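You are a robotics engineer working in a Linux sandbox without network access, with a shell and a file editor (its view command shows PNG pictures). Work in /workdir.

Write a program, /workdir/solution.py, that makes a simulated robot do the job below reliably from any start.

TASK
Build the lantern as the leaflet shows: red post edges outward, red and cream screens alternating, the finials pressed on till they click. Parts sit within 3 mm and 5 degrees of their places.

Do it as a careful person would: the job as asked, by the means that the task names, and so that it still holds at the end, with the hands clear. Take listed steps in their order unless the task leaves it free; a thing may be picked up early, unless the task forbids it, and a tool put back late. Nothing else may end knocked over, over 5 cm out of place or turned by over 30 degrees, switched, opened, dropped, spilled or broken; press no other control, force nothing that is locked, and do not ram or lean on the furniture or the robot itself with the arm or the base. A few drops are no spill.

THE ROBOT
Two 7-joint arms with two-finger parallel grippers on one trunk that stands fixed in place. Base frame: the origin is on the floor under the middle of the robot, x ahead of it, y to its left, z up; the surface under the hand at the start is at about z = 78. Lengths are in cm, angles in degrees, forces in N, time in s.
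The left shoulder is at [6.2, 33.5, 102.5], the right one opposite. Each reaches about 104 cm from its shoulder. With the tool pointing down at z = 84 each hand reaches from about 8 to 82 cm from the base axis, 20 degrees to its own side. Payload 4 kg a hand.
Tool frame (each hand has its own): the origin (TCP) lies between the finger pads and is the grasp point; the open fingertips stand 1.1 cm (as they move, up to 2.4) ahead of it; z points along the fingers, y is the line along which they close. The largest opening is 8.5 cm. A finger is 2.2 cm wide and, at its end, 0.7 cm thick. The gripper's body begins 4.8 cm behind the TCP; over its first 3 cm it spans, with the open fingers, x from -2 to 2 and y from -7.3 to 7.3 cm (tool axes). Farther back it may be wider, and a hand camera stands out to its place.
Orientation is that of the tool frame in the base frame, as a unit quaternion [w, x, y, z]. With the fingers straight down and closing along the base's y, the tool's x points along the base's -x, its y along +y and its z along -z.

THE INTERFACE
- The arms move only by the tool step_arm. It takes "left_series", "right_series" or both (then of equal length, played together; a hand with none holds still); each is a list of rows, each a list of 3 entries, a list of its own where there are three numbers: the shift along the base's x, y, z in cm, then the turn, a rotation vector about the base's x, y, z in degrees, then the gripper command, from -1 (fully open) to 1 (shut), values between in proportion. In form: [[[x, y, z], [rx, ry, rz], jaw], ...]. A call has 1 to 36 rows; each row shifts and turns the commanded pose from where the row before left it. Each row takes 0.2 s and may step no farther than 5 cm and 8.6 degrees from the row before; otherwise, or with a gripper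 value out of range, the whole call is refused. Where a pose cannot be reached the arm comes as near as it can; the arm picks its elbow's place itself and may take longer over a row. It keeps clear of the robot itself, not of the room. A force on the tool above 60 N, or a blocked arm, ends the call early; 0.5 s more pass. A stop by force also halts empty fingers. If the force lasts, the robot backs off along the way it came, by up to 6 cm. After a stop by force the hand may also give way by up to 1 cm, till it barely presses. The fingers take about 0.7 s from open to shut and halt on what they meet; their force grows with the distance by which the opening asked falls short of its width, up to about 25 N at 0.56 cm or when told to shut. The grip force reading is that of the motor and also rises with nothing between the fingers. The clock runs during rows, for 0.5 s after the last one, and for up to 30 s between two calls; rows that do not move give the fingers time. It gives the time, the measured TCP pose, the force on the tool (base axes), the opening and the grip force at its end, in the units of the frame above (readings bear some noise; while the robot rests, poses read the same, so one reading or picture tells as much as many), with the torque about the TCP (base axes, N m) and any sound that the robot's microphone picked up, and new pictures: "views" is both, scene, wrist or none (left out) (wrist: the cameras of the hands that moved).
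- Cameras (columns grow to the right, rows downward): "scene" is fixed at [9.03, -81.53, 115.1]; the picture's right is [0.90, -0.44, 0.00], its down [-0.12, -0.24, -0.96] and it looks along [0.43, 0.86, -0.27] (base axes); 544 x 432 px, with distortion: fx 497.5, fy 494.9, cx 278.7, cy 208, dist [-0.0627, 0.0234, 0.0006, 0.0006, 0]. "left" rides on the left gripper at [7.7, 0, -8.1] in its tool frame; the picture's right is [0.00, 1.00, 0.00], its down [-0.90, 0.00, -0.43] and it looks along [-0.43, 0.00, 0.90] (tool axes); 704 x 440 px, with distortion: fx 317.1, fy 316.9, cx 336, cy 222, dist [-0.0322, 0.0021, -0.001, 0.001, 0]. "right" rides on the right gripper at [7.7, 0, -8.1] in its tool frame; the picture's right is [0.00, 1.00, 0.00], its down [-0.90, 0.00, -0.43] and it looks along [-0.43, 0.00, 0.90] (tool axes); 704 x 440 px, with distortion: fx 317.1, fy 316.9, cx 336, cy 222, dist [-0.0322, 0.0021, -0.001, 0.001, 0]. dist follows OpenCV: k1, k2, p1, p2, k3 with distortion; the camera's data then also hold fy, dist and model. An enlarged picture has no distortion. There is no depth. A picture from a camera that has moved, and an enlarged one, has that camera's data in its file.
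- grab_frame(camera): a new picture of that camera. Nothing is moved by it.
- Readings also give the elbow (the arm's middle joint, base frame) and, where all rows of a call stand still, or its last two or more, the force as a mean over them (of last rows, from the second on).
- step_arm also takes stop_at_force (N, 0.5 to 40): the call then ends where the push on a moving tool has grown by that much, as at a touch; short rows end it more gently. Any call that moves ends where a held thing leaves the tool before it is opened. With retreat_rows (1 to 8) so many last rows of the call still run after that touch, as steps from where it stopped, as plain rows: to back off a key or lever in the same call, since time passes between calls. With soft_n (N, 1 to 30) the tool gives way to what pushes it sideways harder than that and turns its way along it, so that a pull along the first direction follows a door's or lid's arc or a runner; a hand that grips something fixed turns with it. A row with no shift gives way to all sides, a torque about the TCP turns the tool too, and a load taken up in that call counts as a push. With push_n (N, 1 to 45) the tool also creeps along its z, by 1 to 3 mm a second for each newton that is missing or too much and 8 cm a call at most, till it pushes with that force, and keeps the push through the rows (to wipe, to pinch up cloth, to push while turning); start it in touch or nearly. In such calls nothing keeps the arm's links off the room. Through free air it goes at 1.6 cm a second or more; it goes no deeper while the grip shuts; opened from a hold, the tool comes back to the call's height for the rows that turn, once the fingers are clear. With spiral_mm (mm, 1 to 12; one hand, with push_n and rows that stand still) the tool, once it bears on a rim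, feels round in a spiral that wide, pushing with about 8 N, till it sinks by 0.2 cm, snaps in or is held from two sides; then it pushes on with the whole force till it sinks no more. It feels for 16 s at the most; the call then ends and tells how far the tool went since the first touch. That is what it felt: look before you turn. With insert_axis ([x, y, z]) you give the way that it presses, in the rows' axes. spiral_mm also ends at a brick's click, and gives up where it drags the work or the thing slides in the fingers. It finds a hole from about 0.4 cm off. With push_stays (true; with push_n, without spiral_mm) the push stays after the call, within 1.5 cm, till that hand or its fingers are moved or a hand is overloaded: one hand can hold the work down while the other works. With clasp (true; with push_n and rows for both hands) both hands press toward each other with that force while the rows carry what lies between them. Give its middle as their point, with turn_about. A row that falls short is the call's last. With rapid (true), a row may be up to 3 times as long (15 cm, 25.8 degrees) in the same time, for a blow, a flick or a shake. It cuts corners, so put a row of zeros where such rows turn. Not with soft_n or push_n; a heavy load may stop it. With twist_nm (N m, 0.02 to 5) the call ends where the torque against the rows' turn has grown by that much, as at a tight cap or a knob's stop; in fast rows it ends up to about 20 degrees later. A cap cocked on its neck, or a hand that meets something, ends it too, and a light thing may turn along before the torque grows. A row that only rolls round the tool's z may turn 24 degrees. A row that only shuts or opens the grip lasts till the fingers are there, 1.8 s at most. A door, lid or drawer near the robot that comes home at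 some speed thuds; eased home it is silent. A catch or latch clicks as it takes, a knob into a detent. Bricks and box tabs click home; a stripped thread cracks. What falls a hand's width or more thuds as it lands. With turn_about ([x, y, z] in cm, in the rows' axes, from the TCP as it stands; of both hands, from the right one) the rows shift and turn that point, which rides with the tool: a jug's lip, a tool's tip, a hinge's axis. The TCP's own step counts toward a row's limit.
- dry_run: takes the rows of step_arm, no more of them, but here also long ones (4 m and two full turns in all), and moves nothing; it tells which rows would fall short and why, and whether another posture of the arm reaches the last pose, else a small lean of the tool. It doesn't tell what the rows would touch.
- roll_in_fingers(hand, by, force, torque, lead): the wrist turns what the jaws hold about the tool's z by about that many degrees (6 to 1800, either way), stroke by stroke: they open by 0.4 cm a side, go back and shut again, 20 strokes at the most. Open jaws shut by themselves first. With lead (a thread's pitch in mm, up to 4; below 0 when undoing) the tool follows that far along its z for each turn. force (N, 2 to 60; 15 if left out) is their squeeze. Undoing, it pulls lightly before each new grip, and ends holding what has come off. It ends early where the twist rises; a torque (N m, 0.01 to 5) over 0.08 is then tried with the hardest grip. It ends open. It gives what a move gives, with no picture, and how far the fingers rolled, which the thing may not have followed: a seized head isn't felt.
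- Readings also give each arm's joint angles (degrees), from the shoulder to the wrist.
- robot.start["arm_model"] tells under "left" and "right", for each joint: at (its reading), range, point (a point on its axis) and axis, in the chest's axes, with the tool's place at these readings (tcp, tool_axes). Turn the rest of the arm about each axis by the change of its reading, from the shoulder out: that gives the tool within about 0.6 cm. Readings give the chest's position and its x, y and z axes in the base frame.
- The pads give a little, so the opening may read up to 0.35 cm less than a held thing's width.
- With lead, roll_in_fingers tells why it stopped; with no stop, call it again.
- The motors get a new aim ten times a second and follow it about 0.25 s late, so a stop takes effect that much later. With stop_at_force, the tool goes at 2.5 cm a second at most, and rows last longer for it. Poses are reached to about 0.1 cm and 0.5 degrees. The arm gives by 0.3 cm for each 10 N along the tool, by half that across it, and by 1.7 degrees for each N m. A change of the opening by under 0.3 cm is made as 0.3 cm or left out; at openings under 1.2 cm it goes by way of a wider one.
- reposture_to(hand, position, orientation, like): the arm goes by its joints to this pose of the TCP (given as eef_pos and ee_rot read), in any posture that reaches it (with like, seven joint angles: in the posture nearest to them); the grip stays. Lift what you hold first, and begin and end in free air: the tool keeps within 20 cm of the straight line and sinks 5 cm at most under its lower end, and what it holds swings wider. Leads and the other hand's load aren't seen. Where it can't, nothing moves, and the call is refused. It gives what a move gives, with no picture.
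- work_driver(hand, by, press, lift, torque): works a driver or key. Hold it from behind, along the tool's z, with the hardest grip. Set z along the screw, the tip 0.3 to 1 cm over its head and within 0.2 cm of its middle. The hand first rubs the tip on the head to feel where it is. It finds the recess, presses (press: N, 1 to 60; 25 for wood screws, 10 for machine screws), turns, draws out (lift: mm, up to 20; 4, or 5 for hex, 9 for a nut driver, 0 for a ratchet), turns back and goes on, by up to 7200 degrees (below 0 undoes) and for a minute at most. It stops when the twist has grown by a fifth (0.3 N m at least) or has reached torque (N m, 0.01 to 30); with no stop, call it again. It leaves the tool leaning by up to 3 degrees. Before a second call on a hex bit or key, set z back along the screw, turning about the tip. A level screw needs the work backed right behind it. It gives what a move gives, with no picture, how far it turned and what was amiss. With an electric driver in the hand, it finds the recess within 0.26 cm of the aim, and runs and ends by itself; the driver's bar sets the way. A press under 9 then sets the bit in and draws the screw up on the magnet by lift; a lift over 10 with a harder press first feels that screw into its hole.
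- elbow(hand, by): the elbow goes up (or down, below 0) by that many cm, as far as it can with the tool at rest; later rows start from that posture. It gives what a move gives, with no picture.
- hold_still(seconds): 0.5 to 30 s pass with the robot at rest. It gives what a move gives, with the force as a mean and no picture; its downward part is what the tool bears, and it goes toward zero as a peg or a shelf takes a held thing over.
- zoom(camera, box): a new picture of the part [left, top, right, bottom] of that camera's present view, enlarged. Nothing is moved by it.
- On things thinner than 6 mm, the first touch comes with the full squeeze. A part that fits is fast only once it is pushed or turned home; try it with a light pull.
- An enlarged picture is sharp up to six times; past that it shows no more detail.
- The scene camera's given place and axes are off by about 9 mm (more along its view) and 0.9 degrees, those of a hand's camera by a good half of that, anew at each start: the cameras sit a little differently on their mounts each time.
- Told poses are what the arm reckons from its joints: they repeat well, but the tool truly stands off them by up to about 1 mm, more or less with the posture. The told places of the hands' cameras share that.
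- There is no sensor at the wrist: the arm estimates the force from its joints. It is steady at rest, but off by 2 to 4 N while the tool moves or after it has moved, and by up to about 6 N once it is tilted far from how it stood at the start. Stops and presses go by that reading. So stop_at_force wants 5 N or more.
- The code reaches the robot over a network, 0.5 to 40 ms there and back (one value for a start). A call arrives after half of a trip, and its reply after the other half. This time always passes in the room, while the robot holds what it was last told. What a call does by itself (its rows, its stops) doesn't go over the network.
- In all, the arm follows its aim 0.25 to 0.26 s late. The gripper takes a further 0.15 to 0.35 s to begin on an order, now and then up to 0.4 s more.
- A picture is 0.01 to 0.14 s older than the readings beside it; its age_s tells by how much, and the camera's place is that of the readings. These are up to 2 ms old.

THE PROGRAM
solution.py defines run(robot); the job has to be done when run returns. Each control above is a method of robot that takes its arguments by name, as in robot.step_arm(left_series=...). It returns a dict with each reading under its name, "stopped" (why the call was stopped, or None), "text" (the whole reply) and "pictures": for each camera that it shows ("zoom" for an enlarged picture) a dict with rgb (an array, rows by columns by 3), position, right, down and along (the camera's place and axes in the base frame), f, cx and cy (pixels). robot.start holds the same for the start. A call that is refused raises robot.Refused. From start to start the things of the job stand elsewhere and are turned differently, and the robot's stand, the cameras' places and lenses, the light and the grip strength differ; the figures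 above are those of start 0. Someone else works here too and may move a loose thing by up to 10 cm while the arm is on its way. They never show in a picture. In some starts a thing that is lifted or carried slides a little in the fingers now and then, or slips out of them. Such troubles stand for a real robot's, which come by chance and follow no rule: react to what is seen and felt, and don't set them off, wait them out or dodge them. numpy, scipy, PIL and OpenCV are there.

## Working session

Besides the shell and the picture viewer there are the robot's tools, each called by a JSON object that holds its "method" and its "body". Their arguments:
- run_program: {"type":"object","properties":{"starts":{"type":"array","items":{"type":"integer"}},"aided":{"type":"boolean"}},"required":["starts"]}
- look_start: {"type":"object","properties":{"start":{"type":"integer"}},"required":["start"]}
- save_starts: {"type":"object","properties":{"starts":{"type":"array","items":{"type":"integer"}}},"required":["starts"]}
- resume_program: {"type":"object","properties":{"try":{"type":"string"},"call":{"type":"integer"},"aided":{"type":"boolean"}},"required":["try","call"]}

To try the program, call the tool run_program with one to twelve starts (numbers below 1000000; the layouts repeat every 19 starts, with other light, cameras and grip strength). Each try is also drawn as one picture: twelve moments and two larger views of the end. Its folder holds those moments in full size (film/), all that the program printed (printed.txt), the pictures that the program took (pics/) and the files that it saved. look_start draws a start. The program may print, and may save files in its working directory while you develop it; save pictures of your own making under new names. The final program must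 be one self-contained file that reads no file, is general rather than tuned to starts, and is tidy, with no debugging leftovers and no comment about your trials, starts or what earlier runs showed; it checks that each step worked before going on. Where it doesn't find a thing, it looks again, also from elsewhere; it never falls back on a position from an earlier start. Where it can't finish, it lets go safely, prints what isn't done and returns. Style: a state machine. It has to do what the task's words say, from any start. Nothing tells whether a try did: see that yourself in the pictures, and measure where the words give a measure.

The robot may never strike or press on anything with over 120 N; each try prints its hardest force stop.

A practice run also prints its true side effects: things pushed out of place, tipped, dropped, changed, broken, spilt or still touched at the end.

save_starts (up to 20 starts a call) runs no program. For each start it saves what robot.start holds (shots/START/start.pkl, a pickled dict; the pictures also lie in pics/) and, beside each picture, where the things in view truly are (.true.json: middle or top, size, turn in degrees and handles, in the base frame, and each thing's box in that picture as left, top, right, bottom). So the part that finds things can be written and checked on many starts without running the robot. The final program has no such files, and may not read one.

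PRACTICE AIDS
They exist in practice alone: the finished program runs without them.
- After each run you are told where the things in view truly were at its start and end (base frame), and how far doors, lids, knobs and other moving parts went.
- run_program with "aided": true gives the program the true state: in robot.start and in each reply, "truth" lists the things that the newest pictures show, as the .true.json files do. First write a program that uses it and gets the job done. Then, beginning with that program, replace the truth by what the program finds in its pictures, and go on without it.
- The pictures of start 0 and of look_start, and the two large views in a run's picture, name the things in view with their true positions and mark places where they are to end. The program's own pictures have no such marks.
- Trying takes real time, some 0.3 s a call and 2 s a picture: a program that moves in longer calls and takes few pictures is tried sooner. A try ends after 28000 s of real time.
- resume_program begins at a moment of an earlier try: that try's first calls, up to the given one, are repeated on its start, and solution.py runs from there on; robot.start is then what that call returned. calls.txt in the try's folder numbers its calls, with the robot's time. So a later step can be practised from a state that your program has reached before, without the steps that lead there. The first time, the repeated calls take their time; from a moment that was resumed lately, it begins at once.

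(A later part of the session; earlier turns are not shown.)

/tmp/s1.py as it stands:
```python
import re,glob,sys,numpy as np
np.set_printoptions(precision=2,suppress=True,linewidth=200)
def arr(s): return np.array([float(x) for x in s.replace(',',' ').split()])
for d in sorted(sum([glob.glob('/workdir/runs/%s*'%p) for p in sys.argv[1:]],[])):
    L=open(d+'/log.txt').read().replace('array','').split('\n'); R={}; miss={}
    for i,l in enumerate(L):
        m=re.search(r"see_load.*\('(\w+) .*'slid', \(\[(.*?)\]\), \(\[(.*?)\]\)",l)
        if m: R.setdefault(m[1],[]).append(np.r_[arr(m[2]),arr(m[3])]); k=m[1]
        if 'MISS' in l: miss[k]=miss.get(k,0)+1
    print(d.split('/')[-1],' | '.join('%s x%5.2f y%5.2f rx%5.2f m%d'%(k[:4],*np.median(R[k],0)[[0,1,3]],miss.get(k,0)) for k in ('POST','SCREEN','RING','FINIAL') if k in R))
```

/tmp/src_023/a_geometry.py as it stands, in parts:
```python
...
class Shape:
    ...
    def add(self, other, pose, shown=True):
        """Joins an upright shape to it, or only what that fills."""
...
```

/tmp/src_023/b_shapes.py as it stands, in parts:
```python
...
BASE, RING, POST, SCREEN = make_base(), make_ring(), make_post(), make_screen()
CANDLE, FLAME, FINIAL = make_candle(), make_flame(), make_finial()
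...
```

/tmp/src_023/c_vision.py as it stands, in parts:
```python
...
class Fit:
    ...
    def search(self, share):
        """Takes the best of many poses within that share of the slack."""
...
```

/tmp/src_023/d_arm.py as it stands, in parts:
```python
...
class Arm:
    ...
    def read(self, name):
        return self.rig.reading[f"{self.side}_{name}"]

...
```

{"method": "run_program", "body": {"starts": [35,39,40,41,42,43,44,45,46,47,48,49], "aided": true}}

```text
start 35: the program ran to its end; ended at 906 s after 577 calls; force stops 0; side effects: none; picture: runs/023_start35/film.png
truly, at the start (base frame, cm): lantern base middle [48.1, -2.1, 79.3], turned -179.0 degrees; battery candle middle [32.1, 18.7, 82.8], turned 37.0 degrees; top ring middle [38.8, -30.0, 80.5], turned -89.0 degrees; lantern post middle [48.0, 32.1, 86.7], turned -90.0 degrees; lantern screen middle [51.4, -34.8, 84.7], turned -89.0 degrees; lantern post middle [48.0, 25.1, 86.7], turned -90.0 degrees; lantern screen middle [51.2, -24.4, 84.7], turned -89.0 degrees; lantern post middle [48.0, 18.1, 86.7], turned -90.0 degrees; lantern screen middle [55.7, -24.3, 84.7], turned -89.0 degrees; lantern post middle [55.0, 32.1, 86.7], turned -90.0 degrees; lantern screen middle [55.9, -34.7, 84.7], turned -89.0 degrees; lantern post middle [55.0, 25.1, 86.7], turned -90.0 degrees; lantern screen middle [60.4, -34.6, 84.7], turned -89.0 degrees; lantern post middle [55.0, 18.1, 86.7], turned -90.0 degrees; lantern screen middle [60.2, -24.2, 84.7], turned -89.0 degrees; brass finial middle [32.2, 28.5, 79.7], turned 87.0 degrees
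truly, at the end (base frame, cm): lantern base middle [48.1, -2.1, 79.3], turned -179.0 degrees; battery candle middle [48.0, -2.1, 83.2], turned 54.0 degrees; top ring middle [48.1, -2.1, 93.2], turned -59.0 degrees; lantern post middle [44.3, -8.9, 87.0], turned -120.0 degrees; lantern screen middle [54.1, 1.6, 86.6], turned -60.0 degrees; lantern post middle [56.0, -1.9, 87.0], turned 1.0 degrees; lantern screen middle [48.1, 4.9, 86.6], turned -179.0 degrees; lantern post middle [52.2, -8.8, 87.1], turned -59.0 degrees; lantern post middle [44.1, 4.7, 87.1], turned 121.0 degrees; lantern screen middle [54.2, -5.4, 86.6], turned -119.0 degrees; lantern post middle [40.3, -2.2, 87.0], turned -179.0 degrees; lantern screen middle [48.3, -9.0, 86.6], turned -179.0 degrees; lantern post middle [52.0, 4.8, 87.0], turned 61.0 degrees; lantern screen middle [42.2, -5.5, 86.6], turned -59.0 degrees; brass finial middle [44.0, 4.9, 95.0], turned -133.0 degrees; brass finial middle [52.0, 4.9, 95.0], turned 44.0 degrees
the lantern is built

start 39: the program ran to its end; ended at 970 s after 609 calls; force stops 0; side effects: none; picture: runs/023_start39/film.png
truly, at the start (base frame, cm): lantern base middle [52.5, -8.2, 79.3], turned 178.0 degrees; battery candle middle [37.8, 14.6, 82.8], turned -31.0 degrees; top ring middle [45.1, -33.3, 80.5], turned -93.0 degrees; lantern post middle [56.3, 28.2, 86.7], turned -100.0 degrees; lantern screen middle [57.3, -39.3, 84.7], turned -93.0 degrees; lantern post middle [55.1, 21.3, 86.7], turned -100.0 degrees; lantern screen middle [57.9, -28.9, 84.7], turned -93.0 degrees; lantern post middle [53.9, 14.4, 86.7], turned -100.0 degrees; lantern screen middle [62.4, -29.1, 84.7], turned -93.0 degrees; lantern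 post middle [63.2, 27.0, 86.7], turned -100.0 degrees; lantern screen middle [61.8, -39.5, 84.7], turned -93.0 degrees; lantern post middle [62.0, 20.1, 86.7], turned -100.0 degrees; lantern screen middle [66.3, -39.8, 84.7], turned -93.0 degrees; lantern post middle [60.8, 13.2, 86.7], turned -100.0 degrees; lantern screen middle [66.9, -29.4, 84.7], turned -93.0 degrees; brass finial middle [51.3, 26.9, 79.7], turned -92.0 degrees
truly, at the end (base frame, cm): lantern base middle [50.0, -5.2, 79.3], turned 178.0 degrees; battery candle middle [50.1, -5.1, 83.2], turned -121.0 degrees; top ring middle [50.0, -5.2, 93.2], turned -122.0 degrees; lantern post middle [45.8, -11.9, 87.0], turned -122.0 degrees; lantern screen middle [56.1, -1.9, 86.6], turned -62.0 degrees; lantern post middle [57.9, -5.5, 87.0], turned -2.0 degrees; lantern screen middle [50.2, 1.8, 86.6], turned 178.0 degrees; lantern post middle [53.7, -12.1, 87.0], turned -62.0 degrees; lantern screen middle [44.1, -1.4, 86.6], turned -122.0 degrees; lantern post middle [46.3, 1.8, 87.0], turned 118.0 degrees; lantern screen middle [55.9, -8.8, 86.6], turned -122.0 degrees; lantern post middle [42.2, -4.9, 87.0], turned 178.0 degrees; lantern screen middle [49.8, -12.1, 86.6], turned 179.0 degrees; lantern post middle [54.2, 1.5, 87.0], turned 58.0 degrees; lantern screen middle [44.0, -8.5, 86.6], turned -62.0 degrees; brass finial middle [45.8, -12.0, 95.0], turned 178.0 degrees
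carry: the part slipped out of the fingers
the lantern is built

start 40: the program ran to its end; ended at 826 s after 542 calls; force stops 0; side effects: none; picture: runs/023_start40/film.png
truly, at the start (base frame, cm): lantern base middle [41.6, -2.2, 79.3], turned 87.0 degrees; battery candle middle [42.4, 17.0, 82.8], turned -156.0 degrees; top ring middle [39.3, -26.0, 80.5], turned -91.0 degrees; lantern post middle [48.0, 32.2, 86.7], turned -90.0 degrees; lantern screen middle [51.7, -31.5, 84.7], turned -91.0 degrees; lantern post middle [48.0, 25.2, 86.7], turned -90.0 degrees; lantern screen middle [52.0, -21.1, 84.7], turned -91.0 degrees; lantern post middle [48.0, 18.2, 86.7], turned -90.0 degrees; lantern screen middle [56.5, -21.2, 84.7], turned -91.0 degrees; lantern post middle [55.0, 32.2, 86.7], turned -90.0 degrees; lantern screen middle [56.2, -31.6, 84.7], turned -91.0 degrees; lantern post middle [55.0, 25.2, 86.7], turned -90.0 degrees; lantern screen middle [60.7, -31.7, 84.7], turned -91.0 degrees; lantern post middle [55.0, 18.2, 86.7], turned -90.0 degrees; lantern screen middle [61.0, -21.3, 84.7], turned -91.0 degrees; brass finial middle [34.0, 33.5, 80.0], turned -90.0 degrees
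truly, at the end (base frame, cm): lantern base middle [41.6, -2.2, 79.3], turned 87.0 degrees; battery candle middle [41.6, -2.4, 83.2], turned -159.0 degrees; top ring middle [41.6, -2.3, 93.2], turned -94.0 degrees; lantern post middle [48.7, 1.3, 87.0], turned 27.0 degrees; lantern screen middle [45.5, 3.6, 86.6], turned -33.0 degrees; lantern post middle [41.2, -10.1, 87.0], turned -94.0 degrees; lantern screen middle [48.6, -2.6, 86.6], turned -93.0 degrees; lantern post middle [48.2, -6.6, 87.1], turned -33.0 degrees; lantern screen middle [44.7, -8.4, 86.6], turned -153.0 degrees; lantern post middle [35.1, 2.1, 87.0], turned 146.0 degrees; lantern screen middle [38.6, 3.9, 86.6], turned -153.0 degrees; lantern post middle [42.1, 5.6, 87.1], turned 87.0 degrees; lantern screen middle [34.7, -1.8, 86.6], turned -93.0 degrees; lantern post middle [34.6, -5.8, 87.0], turned -153.0 degrees; lantern screen middle [37.8, -8.0, 86.6], turned -33.0 degrees; brass finial middle [34.5, -5.8, 95.0], turned -94.0 degrees
the lantern is built

start 41: the program ran to its end; ended at 1156 s after 843 calls; force stops 0; side effects: lan finial1 on the floor; picture: runs/023_start41/film.png
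truly, at the start (base frame, cm): lantern base middle [51.7, -0.9, 79.3], turned -95.0 degrees; battery candle middle [41.9, 21.9, 82.8], turned 146.0 degrees; top ring middle [40.1, -29.2, 80.5], turned -88.0 degrees; lantern post middle [48.0, 32.2, 86.7], turned -90.0 degrees; lantern screen middle [52.8, -33.9, 84.7], turned -88.0 degrees; lantern post middle [48.0, 25.2, 86.7], turned -90.0 degrees; lantern screen middle [52.4, -23.5, 84.7], turned -88.0 degrees; lantern post middle [48.0, 18.2, 86.7], turned -90.0 degrees; lantern screen middle [56.9, -23.3, 84.7], turned -88.0 degrees; lantern post middle [55.0, 32.2, 86.7], turned -90.0 degrees; lantern screen middle [57.3, -33.7, 84.7], turned -88.0 degrees; lantern post middle [55.0, 25.2, 86.7], turned -90.0 degrees; lantern screen middle [61.8, -33.5, 84.7], turned -88.0 degrees; lantern post middle [55.0, 18.2, 86.7], turned -90.0 degrees; lantern screen middle [61.4, -23.1, 84.7], turned -88.0 degrees; brass finial middle [33.8, 31.6, 79.7], turned -128.0 degrees
truly, at the end (base frame, cm): lantern base middle [50.4, -1.5, 79.3], turned -95.0 degrees; battery candle middle [50.4, -1.4, 83.2], turned -129.0 degrees; top ring middle [50.4, -1.5, 93.2], turned -94.0 degrees; lantern screen middle [54.4, 4.2, 86.6], turned -35.0 degrees; lantern post middle [49.8, -9.4, 87.0], turned -96.0 degrees; lantern screen middle [57.4, -2.0, 86.6], turned -94.0 degrees; lantern post middle [56.9, -6.0, 87.0], turned -35.0 degrees; lantern screen middle [53.5, -7.8, 86.6], turned -154.0 degrees; lantern post middle [44.0, 2.9, 87.0], turned 145.0 degrees; lantern post middle [51.1, 6.3, 87.0], turned 85.0 degrees; lantern screen middle [43.6, -1.0, 86.6], turned -94.0 degrees; lantern post middle [43.4, -4.9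, 87.0], turned -155.0 degrees; lantern screen middle [46.5, -7.2, 86.6], turned -34.0 degrees; brass finial middle [49.8, -9.5, 95.1], turned -168.0 degrees; brass finial middle [51.1, 6.5, 95.1], turned -154.0 degrees; brass finial middle [57.0, -6.1, 95.1], turned 175.0 degrees
carry: the part slipped out of the fingers
take: the fingers did not get the finial
take: the finial is not where it was
take: the finial is not where it was
take: the finial is not where it was
take: the finial is not where it was
take: the fingers did not get the finial
take: the finial is not where it was
take: the finial is not where it was
take: the fingers did not get the finial
not done: finial not in place, finial not pressed home, finial not pressed home, finial not pressed home, finial not pressed home, finial not pressed home

start 42: the program ran to its end; ended at 995 s after 643 calls; force stops 0; side effects: none; picture: runs/023_start42/film.png
truly, at the start (base frame, cm): lantern base middle [47.3, -2.3, 79.3], turned 7.0 degrees; battery candle middle [41.2, 8.5, 80.6], turned 175.0 degrees; top ring middle [40.2, -25.5, 80.5], turned -94.0 degrees; lantern post middle [48.0, 32.1, 86.7], turned -90.0 degrees; lantern screen middle [52.3, -31.4, 84.7], turned -94.0 degrees; lantern post middle [48.0, 25.1, 86.7], turned -90.0 degrees; lantern screen middle [53.0, -21.1, 84.7], turned -94.0 degrees; lantern post middle [48.0, 18.1, 86.7], turned -90.0 degrees; lantern screen middle [57.5, -21.3, 84.7], turned -94.0 degrees; lantern post middle [55.0, 32.1, 86.7], turned -90.0 degrees; lantern screen middle [56.8, -31.7, 84.7], turned -94.0 degrees; lantern post middle [55.0, 25.1, 86.7], turned -90.0 degrees; lantern screen middle [61.3, -32.0, 84.7], turned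 -94.0 degrees; lantern post middle [55.0, 18.1, 86.7], turned -90.0 degrees; lantern screen middle [62.0, -21.6, 84.7], turned -94.0 degrees; brass finial middle [34.4, 35.7, 79.7], turned 109.0 degrees
truly, at the end (base frame, cm): lantern base middle [47.3, -2.3, 79.3], turned 7.0 degrees; battery candle middle [47.3, -2.2, 83.2], turned 98.0 degrees; top ring middle [47.3, -2.3, 93.2], turned -113.0 degrees; lantern post middle [44.2, -9.5, 87.0], turned -114.0 degrees; lantern screen middle [52.8, 1.9, 86.6], turned -53.0 degrees; lantern post middle [55.1, -1.3, 87.0], turned 7.0 degrees; lantern screen middle [53.7, -4.9, 86.6], turned -112.0 degrees; lantern post middle [52.0, -8.5, 87.1], turned -53.0 degrees; lantern screen middle [48.2, -9.1, 86.6], turned -172.0 degrees; lantern post middle [42.5, 4.0, 87.0], turned 127.0 degrees; lantern screen middle [46.5, 4.6, 86.6], turned -173.0 degrees; lantern post middle [39.4, -3.2, 87.1], turned -173.0 degrees; lantern post middle [50.3, 4.9, 87.0], turned 67.0 degrees; lantern screen middle [41.7, -6.4, 86.6], turned -52.0 degrees; brass finial middle [44.2, -9.6, 95.0], turned 98.0 degrees; brass finial middle [55.2, -1.3, 95.0], turned 68.0 degrees
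take: the finial is not where it was
carry: the left arm can't change its posture
take: the part slipped out of the fingers
the lantern is built

start 43: the program ran to its end; ended at 914 s after 598 calls; force stops 0; side effects: none; picture: runs/023_start43/film.png
truly, at the start (base frame, cm): lantern base middle [44.8, -2.2, 79.3], turned -83.0 degrees; battery candle middle [35.7, 17.4, 82.8], turned 38.0 degrees; top ring middle [39.7, -28.1, 80.5], turned -85.0 degrees; lantern post middle [48.0, 32.1, 86.7], turned -90.0 degrees; lantern screen middle [52.6, -32.2, 84.7], turned -85.0 degrees; lantern post middle [48.0, 25.1, 86.7], turned -90.0 degrees; lantern screen middle [51.7, -21.8, 84.7], turned -85.0 degrees; lantern post middle [48.0, 18.1, 86.7], turned -90.0 degrees; lantern screen middle [56.2, -21.4, 84.7], turned -85.0 degrees; lantern post middle [55.0, 32.1, 86.7], turned -90.0 degrees; lantern screen middle [57.1, -31.8, 84.7], turned -85.0 degrees; lantern post middle [55.0, 25.1, 86.7], turned -90.0 degrees; lantern screen middle [61.6, -31.4, 84.7], turned -85.0 degrees; lantern post middle [55.0, 18.1, 86.7], turned -90.0 degrees; lantern screen middle [60.6, -21.0, 84.7], turned -85.0 degrees; brass finial middle [43.3, 35.4, 79.7], turned -49.0 degrees
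truly, at the end (base frame, cm): lantern base middle [44.8, -2.2, 79.3], turned -83.0 degrees; battery candle middle [44.7, -2.2, 83.2], turned 45.0 degrees; top ring middle [44.8, -2.2, 93.2], turned -84.0 degrees; lantern post middle [51.2, 2.5, 87.0], turned 37.0 degrees; lantern post middle [45.7, -10.0, 87.0], turned -84.0 degrees; lantern screen middle [47.6, 4.2, 86.6], turned -24.0 degrees; lantern post middle [52.1, -5.3, 87.1], turned -23.0 degrees; lantern screen middle [40.8, 3.4, 86.6], turned -143.0 degrees; lantern post middle [37.7, 0.9, 87.1], turned 157.0 degrees; lantern screen middle [49.0, -7.8, 86.6], turned -143.0 degrees; lantern post middle [44.0, 5.6, 87.0], turned 97.0 degrees; lantern screen middle [42.1, -8.5, 86.6], turned -23.0 degrees; lantern post middle [38.5, -6.9, 87.0], turned -144.0 degrees; lantern screen middle [38.0, -2.9, 86.6], turned -83.0 degrees; brass finial middle [37.6, 1.0, 95.0], turned 126.0 degrees; brass finial middle [52.2, -5.3, 95.0], turned 170.0 degrees
take: the fingers did not get the finial
take: the finial is not where it was
the lantern is built

start 44: the program ran to its end; ended at 700 s after 491 calls; force stops 0; side effects: none; picture: runs/023_start44/film.png
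truly, at the start (base frame, cm): lantern base middle [50.1, -6.9, 79.3], turned -89.0 degrees; battery candle middle [28.9, 5.6, 82.0], turned -28.0 degrees; top ring middle [34.4, -34.2, 80.5], turned -92.0 degrees; lantern post middle [43.0, 27.1, 86.7], turned -90.0 degrees; lantern screen middle [46.7, -39.7, 84.7], turned -92.0 degrees; lantern post middle [43.0, 20.1, 86.7], turned -90.0 degrees; lantern screen middle [47.0, -29.3, 84.7], turned -92.0 degrees; lantern post middle [43.0, 13.1, 86.7], turned -90.0 degrees; lantern screen middle [51.5, -29.5, 84.7], turned -92.0 degrees; lantern post middle [50.0, 27.1, 86.7], turned -90.0 degrees; lantern screen middle [51.2, -39.9, 84.7], turned -92.0 degrees; lantern post middle [50.0, 20.1, 86.7], turned -90.0 degrees; lantern screen middle [55.7, -40.0, 84.7], turned -92.0 degrees; lantern post middle [50.0, 13.1, 86.7], turned -90.0 degrees; lantern screen middle [56.0, -29.6, 84.7], turned -92.0 degrees; brass finial middle [38.7, 27.1, 79.7], turned 40.0 degrees
truly, at the end (base frame, cm): lantern base middle [49.3, -5.7, 79.3], turned -89.0 degrees; battery candle middle [49.3, -5.8, 83.2], turned -117.0 degrees; top ring middle [34.4, -34.2, 80.5], turned -92.0 degrees; lantern post middle [45.0, 5.3, 81.4], turned 19.0 degrees; lantern screen middle [46.7, -39.7, 84.7], turned -92.0 degrees; lantern post middle [49.4, -13.6, 87.0], turned -89.0 degrees; lantern screen middle [47.0, -29.3, 84.7], turned -92.0 degrees; lantern post middle [56.1, -9.6, 87.0], turned -30.0 degrees; lantern screen middle [51.5, -29.5, 84.7], turned -92.0 degrees; lantern post middle [49.2, 2.1, 87.0], turned 90.0 degrees; lantern screen middle [51.2, -39.9, 84.7], turned -92.0 degrees; lantern post middle [42.5, -9.7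, 87.0], turned -149.0 degrees; lantern screen middle [55.7, -40.0, 84.7], turned -92.0 degrees; lantern post middle [56.1, -1.7, 87.0], turned 30.0 degrees; lantern screen middle [56.0, -29.6, 84.7], turned -92.0 degrees; brass finial middle [38.7, 27.1, 79.7], turned 40.0 degrees
carry: the part slipped out of the fingers
choose: no post is to be seen
take: the post is not where it was
choose: no post is to be seen
choose: no post is to be seen
choose: no post is to be seen
choose: no post is to be seen
choose: no post is to be seen
not done: post not in place, red screen not in place, red screen not in place, red screen not in place, cream screen not in place, cream screen not in place, cream screen not in place, ring not in place, finial not in place, finial not in place, finial not in place, finial not in place, finial not in place, finial not in place

start 45: the program ran to its end; ended at 920 s after 591 calls; force stops 0; side effects: none; picture: runs/023_start45/film.png
truly, at the start (base frame, cm): lantern base middle [50.8, -0.2, 79.3], turned 13.0 degrees; battery candle middle [34.6, 10.4, 82.0], turned 37.0 degrees; top ring middle [39.6, -28.1, 80.5], turned -95.0 degrees; lantern post middle [50.6, 33.3, 86.7], turned -92.0 degrees; lantern screen middle [51.7, -34.2, 84.7], turned -95.0 degrees; lantern post middle [50.3, 26.3, 86.7], turned -92.0 degrees; lantern screen middle [52.5, -23.9, 84.7], turned -95.0 degrees; lantern post middle [50.0, 19.3, 86.7], turned -92.0 degrees; lantern screen middle [57.0, -24.2, 84.7], turned -95.0 degrees; lantern post middle [57.6, 33.0, 86.7], turned -92.0 degrees; lantern screen middle [56.2, -34.6, 84.7], turned -95.0 degrees; lantern post middle [57.3, 26.0, 86.7], turned -92.0 degrees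; lantern screen middle [60.7, -34.9, 84.7], turned -95.0 degrees; lantern post middle [57.0, 19.0, 86.7], turned -92.0 degrees; lantern screen middle [61.5, -24.6, 84.7], turned -95.0 degrees; brass finial middle [46.1, 31.9, 79.7], turned 11.0 degrees
truly, at the end (base frame, cm): lantern base middle [49.7, -0.6, 79.3], turned 13.0 degrees; battery candle middle [49.7, -0.6, 83.2], turned -48.0 degrees; top ring middle [49.7, -0.6, 93.2], turned -107.0 degrees; lantern post middle [47.4, -8.1, 87.0], turned -108.0 degrees; lantern screen middle [54.8, 4.2, 86.6], turned -48.0 degrees; lantern post middle [57.4, 1.2, 87.0], turned 13.0 degrees; lantern screen middle [56.3, -2.6, 86.6], turned -107.0 degrees; lantern post middle [55.0, -6.4, 87.1], turned -47.0 degrees; lantern screen middle [51.3, -7.4, 86.6], turned -167.0 degrees; lantern post middle [44.3, 5.2, 87.1], turned 133.0 degrees; lantern screen middle [48.2, 6.2, 86.6], turned -167.0 degrees; lantern post middle [42.0, -2.3, 87.0], turned -168.0 degrees; lantern screen middle [43.1, 1.5, 86.6], turned -107.0 degrees; lantern post middle [52.0, 6.9, 87.0], turned 73.0 degrees; lantern screen middle [44.6, -5.3, 86.6], turned -47.0 degrees; brass finial middle [44.2, 5.4, 95.0], turned -169.0 degrees
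take: the part slipped out of the fingers
the lantern is built

start 46: the program ran to its end; ended at 963 s after 617 calls; force stops 0; side effects: none; picture: runs/023_start46/film.png
truly, at the start (base frame, cm): lantern base middle [55.0, -1.8, 79.3], turned 16.0 degrees; battery candle middle [44.7, 20.0, 82.8], turned -166.0 degrees; top ring middle [44.4, -28.1, 80.5], turned -87.0 degrees; lantern post middle [53.0, 32.2, 86.7], turned -90.0 degrees; lantern screen middle [57.1, -32.7, 84.7], turned -87.0 degrees; lantern post middle [53.0, 25.2, 86.7], turned -90.0 degrees; lantern screen middle [56.6, -22.3, 84.7], turned -87.0 degrees; lantern post middle [53.0, 18.2, 86.7], turned -90.0 degrees; lantern screen middle [61.1, -22.1, 84.7], turned -87.0 degrees; lantern post middle [60.0, 32.2, 86.7], turned -90.0 degrees; lantern screen middle [61.6, -32.5, 84.7], turned -87.0 degrees; lantern post middle [60.0, 25.2, 86.7], turned -90.0 degrees; lantern screen middle [66.1, -32.3, 84.7], turned -87.0 degrees; lantern post middle [60.0, 18.2, 86.7], turned -90.0 degrees; lantern screen middle [65.6, -21.9, 84.7], turned -87.0 degrees; brass finial middle [39.0, 33.5, 80.0], turned -90.0 degrees
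truly, at the end (base frame, cm): lantern base middle [51.3, -2.3, 79.3], turned 15.0 degrees; battery candle middle [51.3, -2.2, 83.2], turned 74.0 degrees; top ring middle [51.3, -2.3, 93.2], turned -106.0 degrees; lantern post middle [49.2, -9.9, 87.0], turned -106.0 degrees; lantern screen middle [56.2, 2.6, 86.6], turned -46.0 degrees; lantern post middle [58.9, -0.3, 87.0], turned 15.0 degrees; lantern post middle [56.8, -7.9, 87.0], turned -45.0 degrees; lantern screen middle [53.0, -9.0, 86.6], turned -165.0 degrees; lantern post middle [45.7, 3.3, 87.0], turned 135.0 degrees; lantern screen middle [49.6, 4.4, 86.6], turned -165.0 degrees; lantern post middle [43.6, -4.3, 87.0], turned -165.0 degrees; lantern post middle [53.4, 5.3, 87.1], turned 74.0 degrees; lantern screen middle [46.3, -7.1, 86.6], turned -45.0 degrees; brass finial middle [59.0, -0.3, 95.0], turned -90.0 degrees; brass finial middle [49.1, -10.0, 95.0], turned 129.0 degrees; brass finial middle [56.9, -8.0, 95.0], turned -149.0 degrees
relay: the part slipped out of the fingers
the lantern is built

start 47: the program ran to its end; ended at 875 s after 574 calls; force stops 0; side effects: none; picture: runs/023_start47/film.png
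truly, at the start (base frame, cm): lantern base middle [51.1, -2.1, 79.3], turned 14.0 degrees; battery candle middle [41.5, 15.2, 82.8], turned -173.0 degrees; top ring middle [39.3, -26.4, 80.5], turned -92.0 degrees; lantern post middle [48.0, 32.1, 86.7], turned -90.0 degrees; lantern screen middle [51.6, -32.0, 84.7], turned -92.0 degrees; lantern post middle [48.0, 25.1, 86.7], turned -90.0 degrees; lantern screen middle [51.9, -21.6, 84.7], turned -92.0 degrees; lantern post middle [48.0, 18.1, 86.7], turned -90.0 degrees; lantern screen middle [56.4, -21.7, 84.7], turned -92.0 degrees; lantern post middle [55.0, 32.1, 86.7], turned -90.0 degrees; lantern screen middle [56.1, -32.1, 84.7], turned -92.0 degrees; lantern post middle [55.0, 25.1, 86.7], turned -90.0 degrees; lantern screen middle [60.6, -32.3, 84.7], turned -92.0 degrees; lantern post middle [55.0, 18.1, 86.7], turned -90.0 degrees; lantern screen middle [60.9, -21.9, 84.7], turned -92.0 degrees; brass finial middle [31.7, 18.1, 79.7], turned -179.0 degrees
truly, at the end (base frame, cm): lantern base middle [51.1, -2.1, 79.3], turned 14.0 degrees; battery candle middle [51.0, -2.2, 83.2], turned -170.0 degrees; top ring middle [51.1, -2.1, 93.2], turned -107.0 degrees; lantern post middle [48.8, -9.6, 87.0], turned -106.0 degrees; lantern screen middle [56.1, 2.7, 86.6], turned -47.0 degrees; lantern post middle [58.7, -0.2, 87.0], turned 14.0 degrees; lantern screen middle [57.8, -4.0, 86.6], turned -106.0 degrees; lantern post middle [56.5, -7.8, 87.0], turned -46.0 degrees; lantern screen middle [52.7, -8.8, 86.6], turned -166.0 degrees; lantern post middle [45.7, 3.6, 87.0], turned 134.0 degrees; lantern screen middle [49.5, 4.7, 86.6], turned -167.0 degrees; lantern post middle [43.4, -3.9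, 87.0], turned -167.0 degrees; lantern post middle [53.3, 5.5, 87.0], turned 74.0 degrees; lantern screen middle [46.0, -6.9, 86.6], turned -47.0 degrees; brass finial middle [43.3, -4.0, 95.0], turned 74.0 degrees; brass finial middle [56.6, -7.9, 95.0], turned -179.0 degrees
carry: the part slipped out of the fingers
the lantern is built

start 48: the program ran to its end; ended at 977 s after 619 calls; force stops 0; side effects: none; picture: runs/023_start48/film.png
truly, at the start (base frame, cm): lantern base middle [68.2, -6.7, 79.3], turned 108.0 degrees; battery candle middle [52.8, 3.0, 80.0], turned 1.0 degrees; top ring middle [54.0, -32.1, 80.5], turned -93.0 degrees; lantern post middle [63.0, 27.1, 86.7], turned -90.0 degrees; lantern screen middle [66.2, -38.0, 84.7], turned -93.0 degrees; lantern post middle [63.0, 20.1, 86.7], turned -90.0 degrees; lantern screen middle [66.8, -27.6, 84.7], turned -93.0 degrees; lantern post middle [63.0, 13.1, 86.7], turned -90.0 degrees; lantern screen middle [71.3, -27.8, 84.7], turned -93.0 degrees; lantern post middle [70.0, 27.1, 86.7], turned -90.0 degrees; lantern screen middle [70.7, -38.2, 84.7], turned -93.0 degrees; lantern post middle [70.0, 20.1, 86.7], turned -90.0 degrees; lantern screen middle [75.2, -38.4, 84.7], turned -93.0 degrees; lantern post middle [70.0, 13.1, 86.7], turned -90.0 degrees; lantern screen middle [75.8, -28.0, 84.7], turned -93.0 degrees; brass finial middle [58.4, 27.9, 79.7], turned 1.0 degrees
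truly, at the end (base frame, cm): lantern base middle [51.6, -3.5, 79.3], turned 105.0 degrees; battery candle middle [51.6, -3.5, 83.2], turned -162.0 degrees; top ring middle [51.6, -3.5, 93.2], turned -75.0 degrees; lantern post middle [57.2, 2.1, 87.0], turned 45.0 degrees; lantern screen middle [58.3, -1.7, 86.6], turned -76.0 degrees; lantern post middle [53.6, -11.1, 87.1], turned -74.0 degrees; lantern screen middle [53.4, 3.2, 86.6], turned -15.0 degrees; lantern post middle [59.2, -5.5, 87.0], turned -15.0 degrees; lantern screen middle [46.7, 1.5, 86.6], turned -135.0 degrees; lantern post middle [46.1, -9.0, 87.0], turned -136.0 degrees; lantern screen middle [56.6, -8.4, 86.6], turned -135.0 degrees; lantern post middle [49.6, 4.1, 87.1], turned 105.0 degrees; lantern screen middle [49.8, -10.2, 86.6], turned -15.0 degrees; lantern post middle [44.0, -1.4, 87.0], turned 165.0 degrees; lantern screen middle [45.0, -5.3, 86.6], turned -75.0 degrees; brass finial middle [43.9, -1.4, 95.0], turned -149.0 degrees
take: the finial is not where it was
take: the finial is not where it was
the lantern is built

start 49: the program ran to its end; ended at 856 s after 537 calls; force stops 0; side effects: none; picture: runs/023_start49/film.png
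truly, at the start (base frame, cm): lantern base middle [39.2, -9.1, 79.3], turned -171.0 degrees; battery candle middle [35.9, 5.4, 82.0], turned 93.0 degrees; top ring middle [40.1, -33.8, 80.5], turned -88.0 degrees; lantern post middle [48.0, 27.1, 86.7], turned -90.0 degrees; lantern screen middle [52.8, -38.4, 84.7], turned -88.0 degrees; lantern post middle [48.0, 20.1, 86.7], turned -90.0 degrees; lantern screen middle [52.4, -28.1, 84.7], turned -88.0 degrees; lantern post middle [48.0, 13.1, 86.7], turned -90.0 degrees; lantern screen middle [56.9, -27.9, 84.7], turned -88.0 degrees; lantern post middle [55.0, 27.1, 86.7], turned -90.0 degrees; lantern screen middle [57.3, -38.3, 84.7], turned -88.0 degrees; lantern post middle [55.0, 20.1, 86.7], turned -90.0 degrees; lantern screen middle [61.8, -38.1, 84.7], turned -88.0 degrees; lantern post middle [55.0, 13.1, 86.7], turned -90.0 degrees; lantern screen middle [61.4, -27.7, 84.7], turned -88.0 degrees; brass finial middle [31.4, 27.9, 79.7], turned -39.0 degrees
truly, at the end (base frame, cm): lantern base middle [39.2, -9.1, 79.3], turned -171.0 degrees; battery candle middle [39.2, -9.1, 83.2], turned 102.0 degrees; top ring middle [39.2, -9.1, 93.2], turned -111.0 degrees; lantern post middle [47.0, -7.9, 87.0], turned 9.0 degrees; lantern screen middle [44.6, -4.7, 86.6], turned -51.0 degrees; lantern post middle [36.4, -16.4, 87.0], turned -112.0 degrees; lantern screen middle [45.7, -11.6, 86.6], turned -111.0 degrees; lantern post middle [44.2, -15.2, 87.1], turned -51.0 degrees; lantern screen middle [40.3, -15.9, 86.6], turned -171.0 degrees; lantern post middle [34.3, -2.9, 87.1], turned 129.0 degrees; lantern screen middle [38.2, -2.2, 86.6], turned -171.0 degrees; lantern post middle [42.1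, -1.8, 87.0], turned 69.0 degrees; lantern screen middle [32.8, -6.5, 86.6], turned -112.0 degrees; lantern post middle [31.5, -10.3, 87.0], turned -171.0 degrees; lantern screen middle [33.8, -13.4, 86.6], turned -51.0 degrees; brass finial middle [42.1, -1.6, 95.0], turned 54.0 degrees
the lantern is built
```

```bash
cd /workdir; python3 /tmp/s1.py 023; for s in 39 41 42 44 45 46 47; do echo "=== $s"; n=$(grep -n "SETBACK the part slipped" runs/023_start$s/log.txt | head -1 | cut -d: -f1); sed -n "$((n-14)),$((n))p" runs/023_start$s/log.txt | grep -v "grab_frame\|zoom$" | cut -c1-230 | tail -9; done
```

```text
023_start35 POST x 0.02 y 0.01 rx 0.18 m0 | SCRE x-0.03 y-0.04 rx 0.05 m0 | RING x-0.13 y 0.00 rx 0.01 m0 | FINI x-0.05 y-0.02 rx 0.02 m0
023_start39 POST x-0.03 y 0.02 rx-0.02 m1 | SCRE x-0.06 y 0.06 rx-0.11 m1 | RING x 0.02 y-0.01 rx-0.02 m0 | FINI x-0.04 y-0.01 rx-0.01 m0
023_start40 POST x 0.03 y 0.02 rx-0.18 m0 | SCRE x-0.13 y-0.02 rx 0.14 m0 | RING x-0.07 y-0.02 rx-0.01 m0 | FINI x-0.02 y 0.01 rx-0.01 m0
023_start41 POST x-0.03 y 0.01 rx 0.04 m0 | SCRE x-0.05 y-0.06 rx 0.14 m6 | RING x-0.08 y-0.02 rx 0.00 m0 | FINI x-0.01 y 0.01 rx-0.02 m0
023_start42 POST x 0.02 y 0.01 rx-0.10 m0 | SCRE x-0.16 y-0.06 rx 0.18 m3 | RING x-0.06 y-0.05 rx 0.06 m0 | FINI x-0.01 y-0.01 rx 0.01 m0
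023_start43 POST x-0.04 y 0.01 rx 0.10 m0 | SCRE x-0.03 y 0.01 rx-0.02 m0 | RING x-0.05 y 0.00 rx 0.09 m0 | FINI x-0.01 y-0.04 rx 0.04 m0
023_start44 POST x 0.02 y 0.02 rx-0.17 m0
023_start45 POST x-0.02 y 0.00 rx-0.11 m1 | SCRE x-0.03 y-0.01 rx 0.04 m0 | RING x-0.04 y-0.01 rx 0.10 m0 | FINI x-0.04 y-0.02 rx 0.02 m0
023_start46 POST x-0.01 y 0.01 rx-0.01 m0 | SCRE x-0.07 y-0.03 rx 0.09 m1 | RING x-0.09 y-0.02 rx-0.03 m0 | FINI x-0.01 y 0.00 rx 0.00 m0
023_start47 POST x-0.04 y 0.01 rx-0.06 m0 | SCRE x-0.06 y 0.01 rx-0.02 m0 | RING x-0.07 y 0.01 rx 0.04 m0 | FINI x 0.02 y 0.00 rx-0.04 m1
023_start48 POST x 0.04 y 0.03 rx 0.06 m0 | SCRE x-0.02 y 0.00 rx 0.11 m2 | RING x 0.04 y 0.10 rx 0.00 m0 | FINI x-0.02 y 0.01 rx-0.02 m0
023_start49 POST x 0.02 y 0.01 rx-0.17 m0 | SCRE x-0.01 y-0.01 rx 0.04 m0 | RING x-0.09 y-0.04 rx-0.02 m0 | FINI x 0.01 y-0.03 rx 0.04 m0
=== 39
  #387 t637 step l 8  [46.11, 23.12, 87.68] F [-1.1, 0.3, 0.0] o 2.72 
      confirm [0.86, 0.54] FINIAL [45.73 17.29 79.7 ] az86 ln89.9 ERR[-5.49 -8.38 -0.  ] tyaw-92.0 ttilt90 moved [ 0.01 -0.01 -0.  ]
  #390 t639 step l 6  [45.95, 21.04, 84.07] F [-0.7, 0.1, -0.3] o 2.72 
  #391 t641 step l 7 {'stop_at_force': 8.0} [45.91, 19.6, 81.55] F [1.1, 0.9, -0.9] o 2.72 
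  #392 t642 step l 1  [45.91, 19.61, 81.55] F [1.3, 0.8, -0.3] o 1.73 
  #393 t644 step l 6 {'stop_at_force': 25} [45.91, 19.67, 84.6] F [-1.0, 1.3, -1.4] o 1.73 
== CARRY #393 t644 real1068 finial@-60 
  #395 t646 step l 28  [45.98, 19.69, 95.2] F [-0.9, 0.8, 0.0] o 0.0 ['stopped in row 4 (left hand): the held thing left the tool; the commanded pose is now the measured one']
!! SETBACK the part slipped out of the fingers
=== 41
  #477 t768 step l 19  [32.99, 24.73, 87.35] F [-1.7, 3.4, -1.4] o 2.73 
      confirm [0.84] FINIAL [29.3  24.89 78.03] az-0 ln0.2 ERR[-20.5   34.39 -15.84] tyaw-168.0 ttilt0 moved [-0.13  0.13  0.03]
  #480 t770 step l 6  [31.02, 24.86, 83.52] F [-0.4, 3.2, 0.8] o 2.73 
  #481 t773 step l 7 {'stop_at_force': 8.0} [29.9, 24.9, 80.92] F [-0.8, 2.0, 0.9] o 2.73 
  #482 t774 step l 1  [29.9, 24.9, 80.92] F [-0.9, 2.2, 1.1] o 1.76 
  #483 t776 step l 6 {'stop_at_force': 25} [29.9, 24.91, 84.0] F [-2.9, 0.5, -1.1] o 1.76 
== CARRY #483 t776 real1314 finial@180 
  #485 t777 step l 16  [29.89, 24.85, 98.39] F [-1.2, 3.5, -2.2] o 0.0 ['stopped in row 5 (left hand): the held thing left the tool; the commanded pose is now the measured one']
!! SETBACK the part slipped out of the fingers
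=== 42
== CHOOSE #546 t871 real1443 finial@120 
== TAKE #546 t871 real1443 finial@120 FINIAL [39.88 15.98 79.7 ] az45 ln90.0 ERR[ -3.34  26.45 -15.4 ] tyaw98.0 ttilt0 tool [41.51 17.61 81.59] fingers [-0.35 -0.35 -0.87] cost 0.3 direct True
  #548 t878 step l 31  [44.0, 20.1, 87.64] F [0.0, -0.5, -1.0] o 2.71 
      confirm [0.55, 0.44] FINIAL [39.35 16.09 79.71] az44 ln89.9 ERR[ -3.86  26.55 -15.38] tyaw98.0 ttilt0 moved [-0.53  0.11  0.01]
  #551 t880 step l 6  [41.96, 18.65, 84.03] F [1.5, 0.6, 0.0] o 2.71 
  #552 t882 step l 7 {'stop_at_force': 8.0} [40.99, 17.65, 81.56] F [0.7, 0.2, -0.4] o 2.71 
  #553 t883 step l 1  [41.05, 17.71, 81.79] F [1.0, 1.2, 4.0] o 1.44 
  #554 t884 step l 6 {'stop_at_force': 25} [40.95, 17.68, 82.2] F [-0.1, 0.2, -1.2] o 0.0 ['stopped in row 4 (left hand): the held thing left the tool; the commanded pose is now the measured one']
!! SETBACK the part slipped out of the fingers
=== 44
  #151 t245 step l 16  [43.11, 27.16, 97.28] F [0.2, -0.6, -0.5] o 3.31 
      confirm [0.8, 0.49] POST [43.1  27.   80.52] az-90 ln0.2 ERR[0.08 0.02 0.07] tyaw-90.0 ttilt0 moved [-0.02 -0.04  0.01]
  #154 t247 step l 2  [43.11, 27.17, 97.29] F [0.0, -1.0, -0.1] o 3.31 
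  #155 t250 step l 11 {'stop_at_force': 8.0} [43.09, 27.2, 90.34] F [-0.5, 0.6, 0.6] o 3.31 
  #156 t252 step l 1  [43.09, 27.2, 90.34] F [-0.5, 0.6, 0.5] o 1.71 
  #157 t254 step l 6 {'stop_at_force': 25} [43.08, 27.19, 92.93] F [-1.1, -0.8, 0.6] o 1.71 
== CARRY #157 t254 real420 post@-120 
  #159 t257 step l 19  [42.85, 4.15, 100.24] F [-2.1, -1.0, 0.7] o 0.0 ['heard: thud', 'stopped in row 12 (left hand): the held thing left the tool; the commanded pose is now the measured one']
!! SETBACK the part slipped out of the fingers
=== 45
== CHOOSE #350 t563 real918 ring@0 
== TAKE #350 t563 real918 ring@0 RING [ 39.7  -28.1   80.06] az25 ln0.0 ERR[ 0.1  -0.    0.06] tyaw-95.0 ttilt0 tool [ 46.48 -28.65  81.78] fingers [ 0. -0. -1.] cost 0.0 direct True
  #352 t567 step r 18  [46.51, -28.63, 88.73] F [0.1, 0.6, 2.0] o 5.4 
      confirm [0.81] RING [ 39.7  -28.13  80.07] az25 ln0.0 ERR[ 0.1  -0.03  0.07] tyaw-95.0 ttilt0 moved [ 0.   -0.03  0.01]
  #354 t569 step r 6  [46.47, -28.63, 84.25] F [0.4, 1.3, 1.1] o 5.4 
  #355 t571 step r 7 {'stop_at_force': 8.0} [46.56, -28.63, 81.76] F [1.5, 0.0, 2.2] o 5.4 
  #356 t573 step r 1  [46.54, -28.64, 81.79] F [0.9, 0.8, 3.0] o 3.32 
  #357 t575 step r 6 {'stop_at_force': 25} [46.54, -28.63, 84.36] F [-0.1, 0.5, 0.5] o 0.0 ['stopped in row 5 (right hand): the held thing left the tool; the commanded pose is now the measured one']
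!! SETBACK the part slipped out of the fingers
=== 46
  #418 t663 step l 21  [48.16, 35.35, 88.36] F [1.6, 0.7, 0.9] o 2.75 
      confirm [0.87, 0.59] FINIAL [49.37 35.   79.7 ] az176 ln89.8 ERR[-10.86  35.38 -15.4 ] tyaw-90.0 ttilt0 moved [-0.11 -0.24 -0.  ]
  #421 t665 step l 6  [47.99, 35.11, 84.16] F [0.7, 2.0, 1.2] o 2.75 
  #422 t667 step l 7 {'stop_at_force': 8.0} [47.97, 35.1, 81.32] F [0.2, 1.2, 1.5] o 2.75 
  #423 t668 step l 1  [47.97, 35.1, 81.33] F [0.1, 1.2, 1.8] o 1.73 
  #424 t670 step l 6 {'stop_at_force': 25} [47.96, 35.14, 84.4] F [0.8, 1.9, 0.7] o 1.63 
== RELAY #424 t670 real1077 finial@-120 
  #426 t672 step l 25  [47.95, 35.13, 84.81] F [0.7, 2.0, 0.3] o 0.0 ['stopped in row 1 (left hand): the held thing left the tool; the commanded pose is now the measured one']
!! SETBACK the part slipped out of the fingers
=== 47
  #469 t730 step l 20  [33.52, 11.99, 87.6] F [-0.2, -1.4, 1.3] o 2.72 
      confirm [0.9, 0.57] FINIAL [33.6  17.98 79.71] az-90 ln89.9 ERR[0.01 0.14 0.01] tyaw-179.0 ttilt90 moved [0.09 0.21 0.01]
  #472 t732 step l 6  [33.67, 14.31, 84.02] F [-0.7, 0.6, 0.3] o 2.72 
  #473 t734 step l 7 {'stop_at_force': 8.0} [33.63, 15.64, 81.55] F [0.3, 1.5, 2.6] o 2.72 
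  #474 t735 step l 1  [33.63, 15.65, 81.54] F [0.3, 1.5, 2.6] o 1.73 
  #475 t737 step l 6 {'stop_at_force': 25} [33.58, 15.68, 84.56] F [0.8, 0.1, -2.8] o 1.6 
== CARRY #475 t737 real1200 finial@180 
  #477 t738 step l 25  [33.58, 15.65, 84.94] F [-0.6, -0.1, -1.8] o 0.0 ['stopped in row 1 (left hand): the held thing left the tool; the commanded pose is now the measured one']
!! SETBACK the part slipped out of the fingers
```

```bash
cd /workdir && python3 - <<'E'
import re,glob
for d in sorted(glob.glob('runs/019_*')+glob.glob('runs/02[1-3]*')):
    t=open(d+'/log.txt').read().replace('array',''); out=[]; blocks=re.split(r'\n(?=== )',t); k=0; seen=set()
    for b in blocks:
        if b.startswith('== TAKE'):
            k+=1; kind=re.search(r'(CANDLE|POST|SCREEN|RING|FINIAL)',b)[1]
        if 'slipped' in b: out.append('[%d %s OUT %s]'%(k,kind[:4],b[3:8]))
        m=re.search(r"see_load.*ERR\[(.*?)\].*'fall (\S+)', 'slid', \(\[(.*?)\]",b)
        if m and k not in seen:
            s=[float(x) for x in m[3].split(',')]
            if abs(float(m[2]))>.45 or abs(s[0])>.3: out.append('%d %s f%s x%.2f'%(k,kind[:4],m[2],s[0])); seen.add(k)
    print(d[5:],'INJ' if 'INJECT' in t else '',' | '.join(out))
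E
```

```text
019_start11 INJ 
019_start12 INJ 
019_start16  [19 FINI OUT RELAY] | [22 FINI OUT CARRY]
019_start17  
019_start20 INJ 
019_start21 INJ 
019_start22  
019_start23 INJ 
019_start24 INJ 
019_start25 INJ 
021_start12  
021_start17  
021_start21 INJ 9 SCRE f0.90 x-0.04 | 11 SCRE f3.20 x-0.14 | [11 SCRE OUT INSER]
021_start22 INJ 9 SCRE f1.40 x-0.08 | 12 SCRE f2.40 x0.04 | 19 FINI f0.15 x-0.31
021_start23  
021_start25 INJ 9 SCRE f2.92 x0.21 | [9 SCRE OUT CARRY]
021_start26 INJ 6 POST f1.70 x0.00 | 7 POST f1.80 x0.14 | 8 SCRE f0.00 x-0.35
021_start27 INJ 7 POST f2.60 x0.03
021_start28 INJ 1 CAND f1.90 x-0.07
021_start29 INJ 3 POST f0.90 x0.04 | 7 POST f2.10 x-0.18 | 8 SCRE f1.20 x-0.03 | 13 SCRE f2.32 x0.03
022_start21  
022_start23  
022_start25  
022_start30  
022_start31  
022_start32  
022_start33  
022_start34  9 SCRE f0.58 x-0.00 | 10 SCRE f0.00 x-0.42 | [21 FINI OUT RELAY]
022_start35  1 CAND f-0.90 x0.24 | 7 POST f-1.00 x0.37
022_start36  10 SCRE f0.00 x0.55 | 13 SCRE f0.00 x0.42
022_start37  9 SCRE f0.00 x-0.45
022_start38  9 SCRE f0.90 x-0.10 | 13 SCRE f0.53 x-0.04 | [22 FINI OUT RELAY]
023_start35  
023_start39  [15 FINI OUT CARRY]
023_start40  12 SCRE f0.00 x-0.34
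023_start41  [18 FINI OUT CARRY]
023_start42  8 SCRE f0.00 x-0.35 | [25 FINI OUT TAKE ]
023_start43  
023_start44  [5 POST OUT CARRY]
023_start45  6 POST f0.00 x-0.46 | [14 RING OUT TAKE ]
023_start46  8 SCRE f0.30 x-0.42 | [17 FINI OUT RELAY]
023_start47  3 POST f-0.60 x0.01 | [21 FINI OUT CARRY]
023_start48  13 SCRE f1.90 x0.11
023_start49  
```

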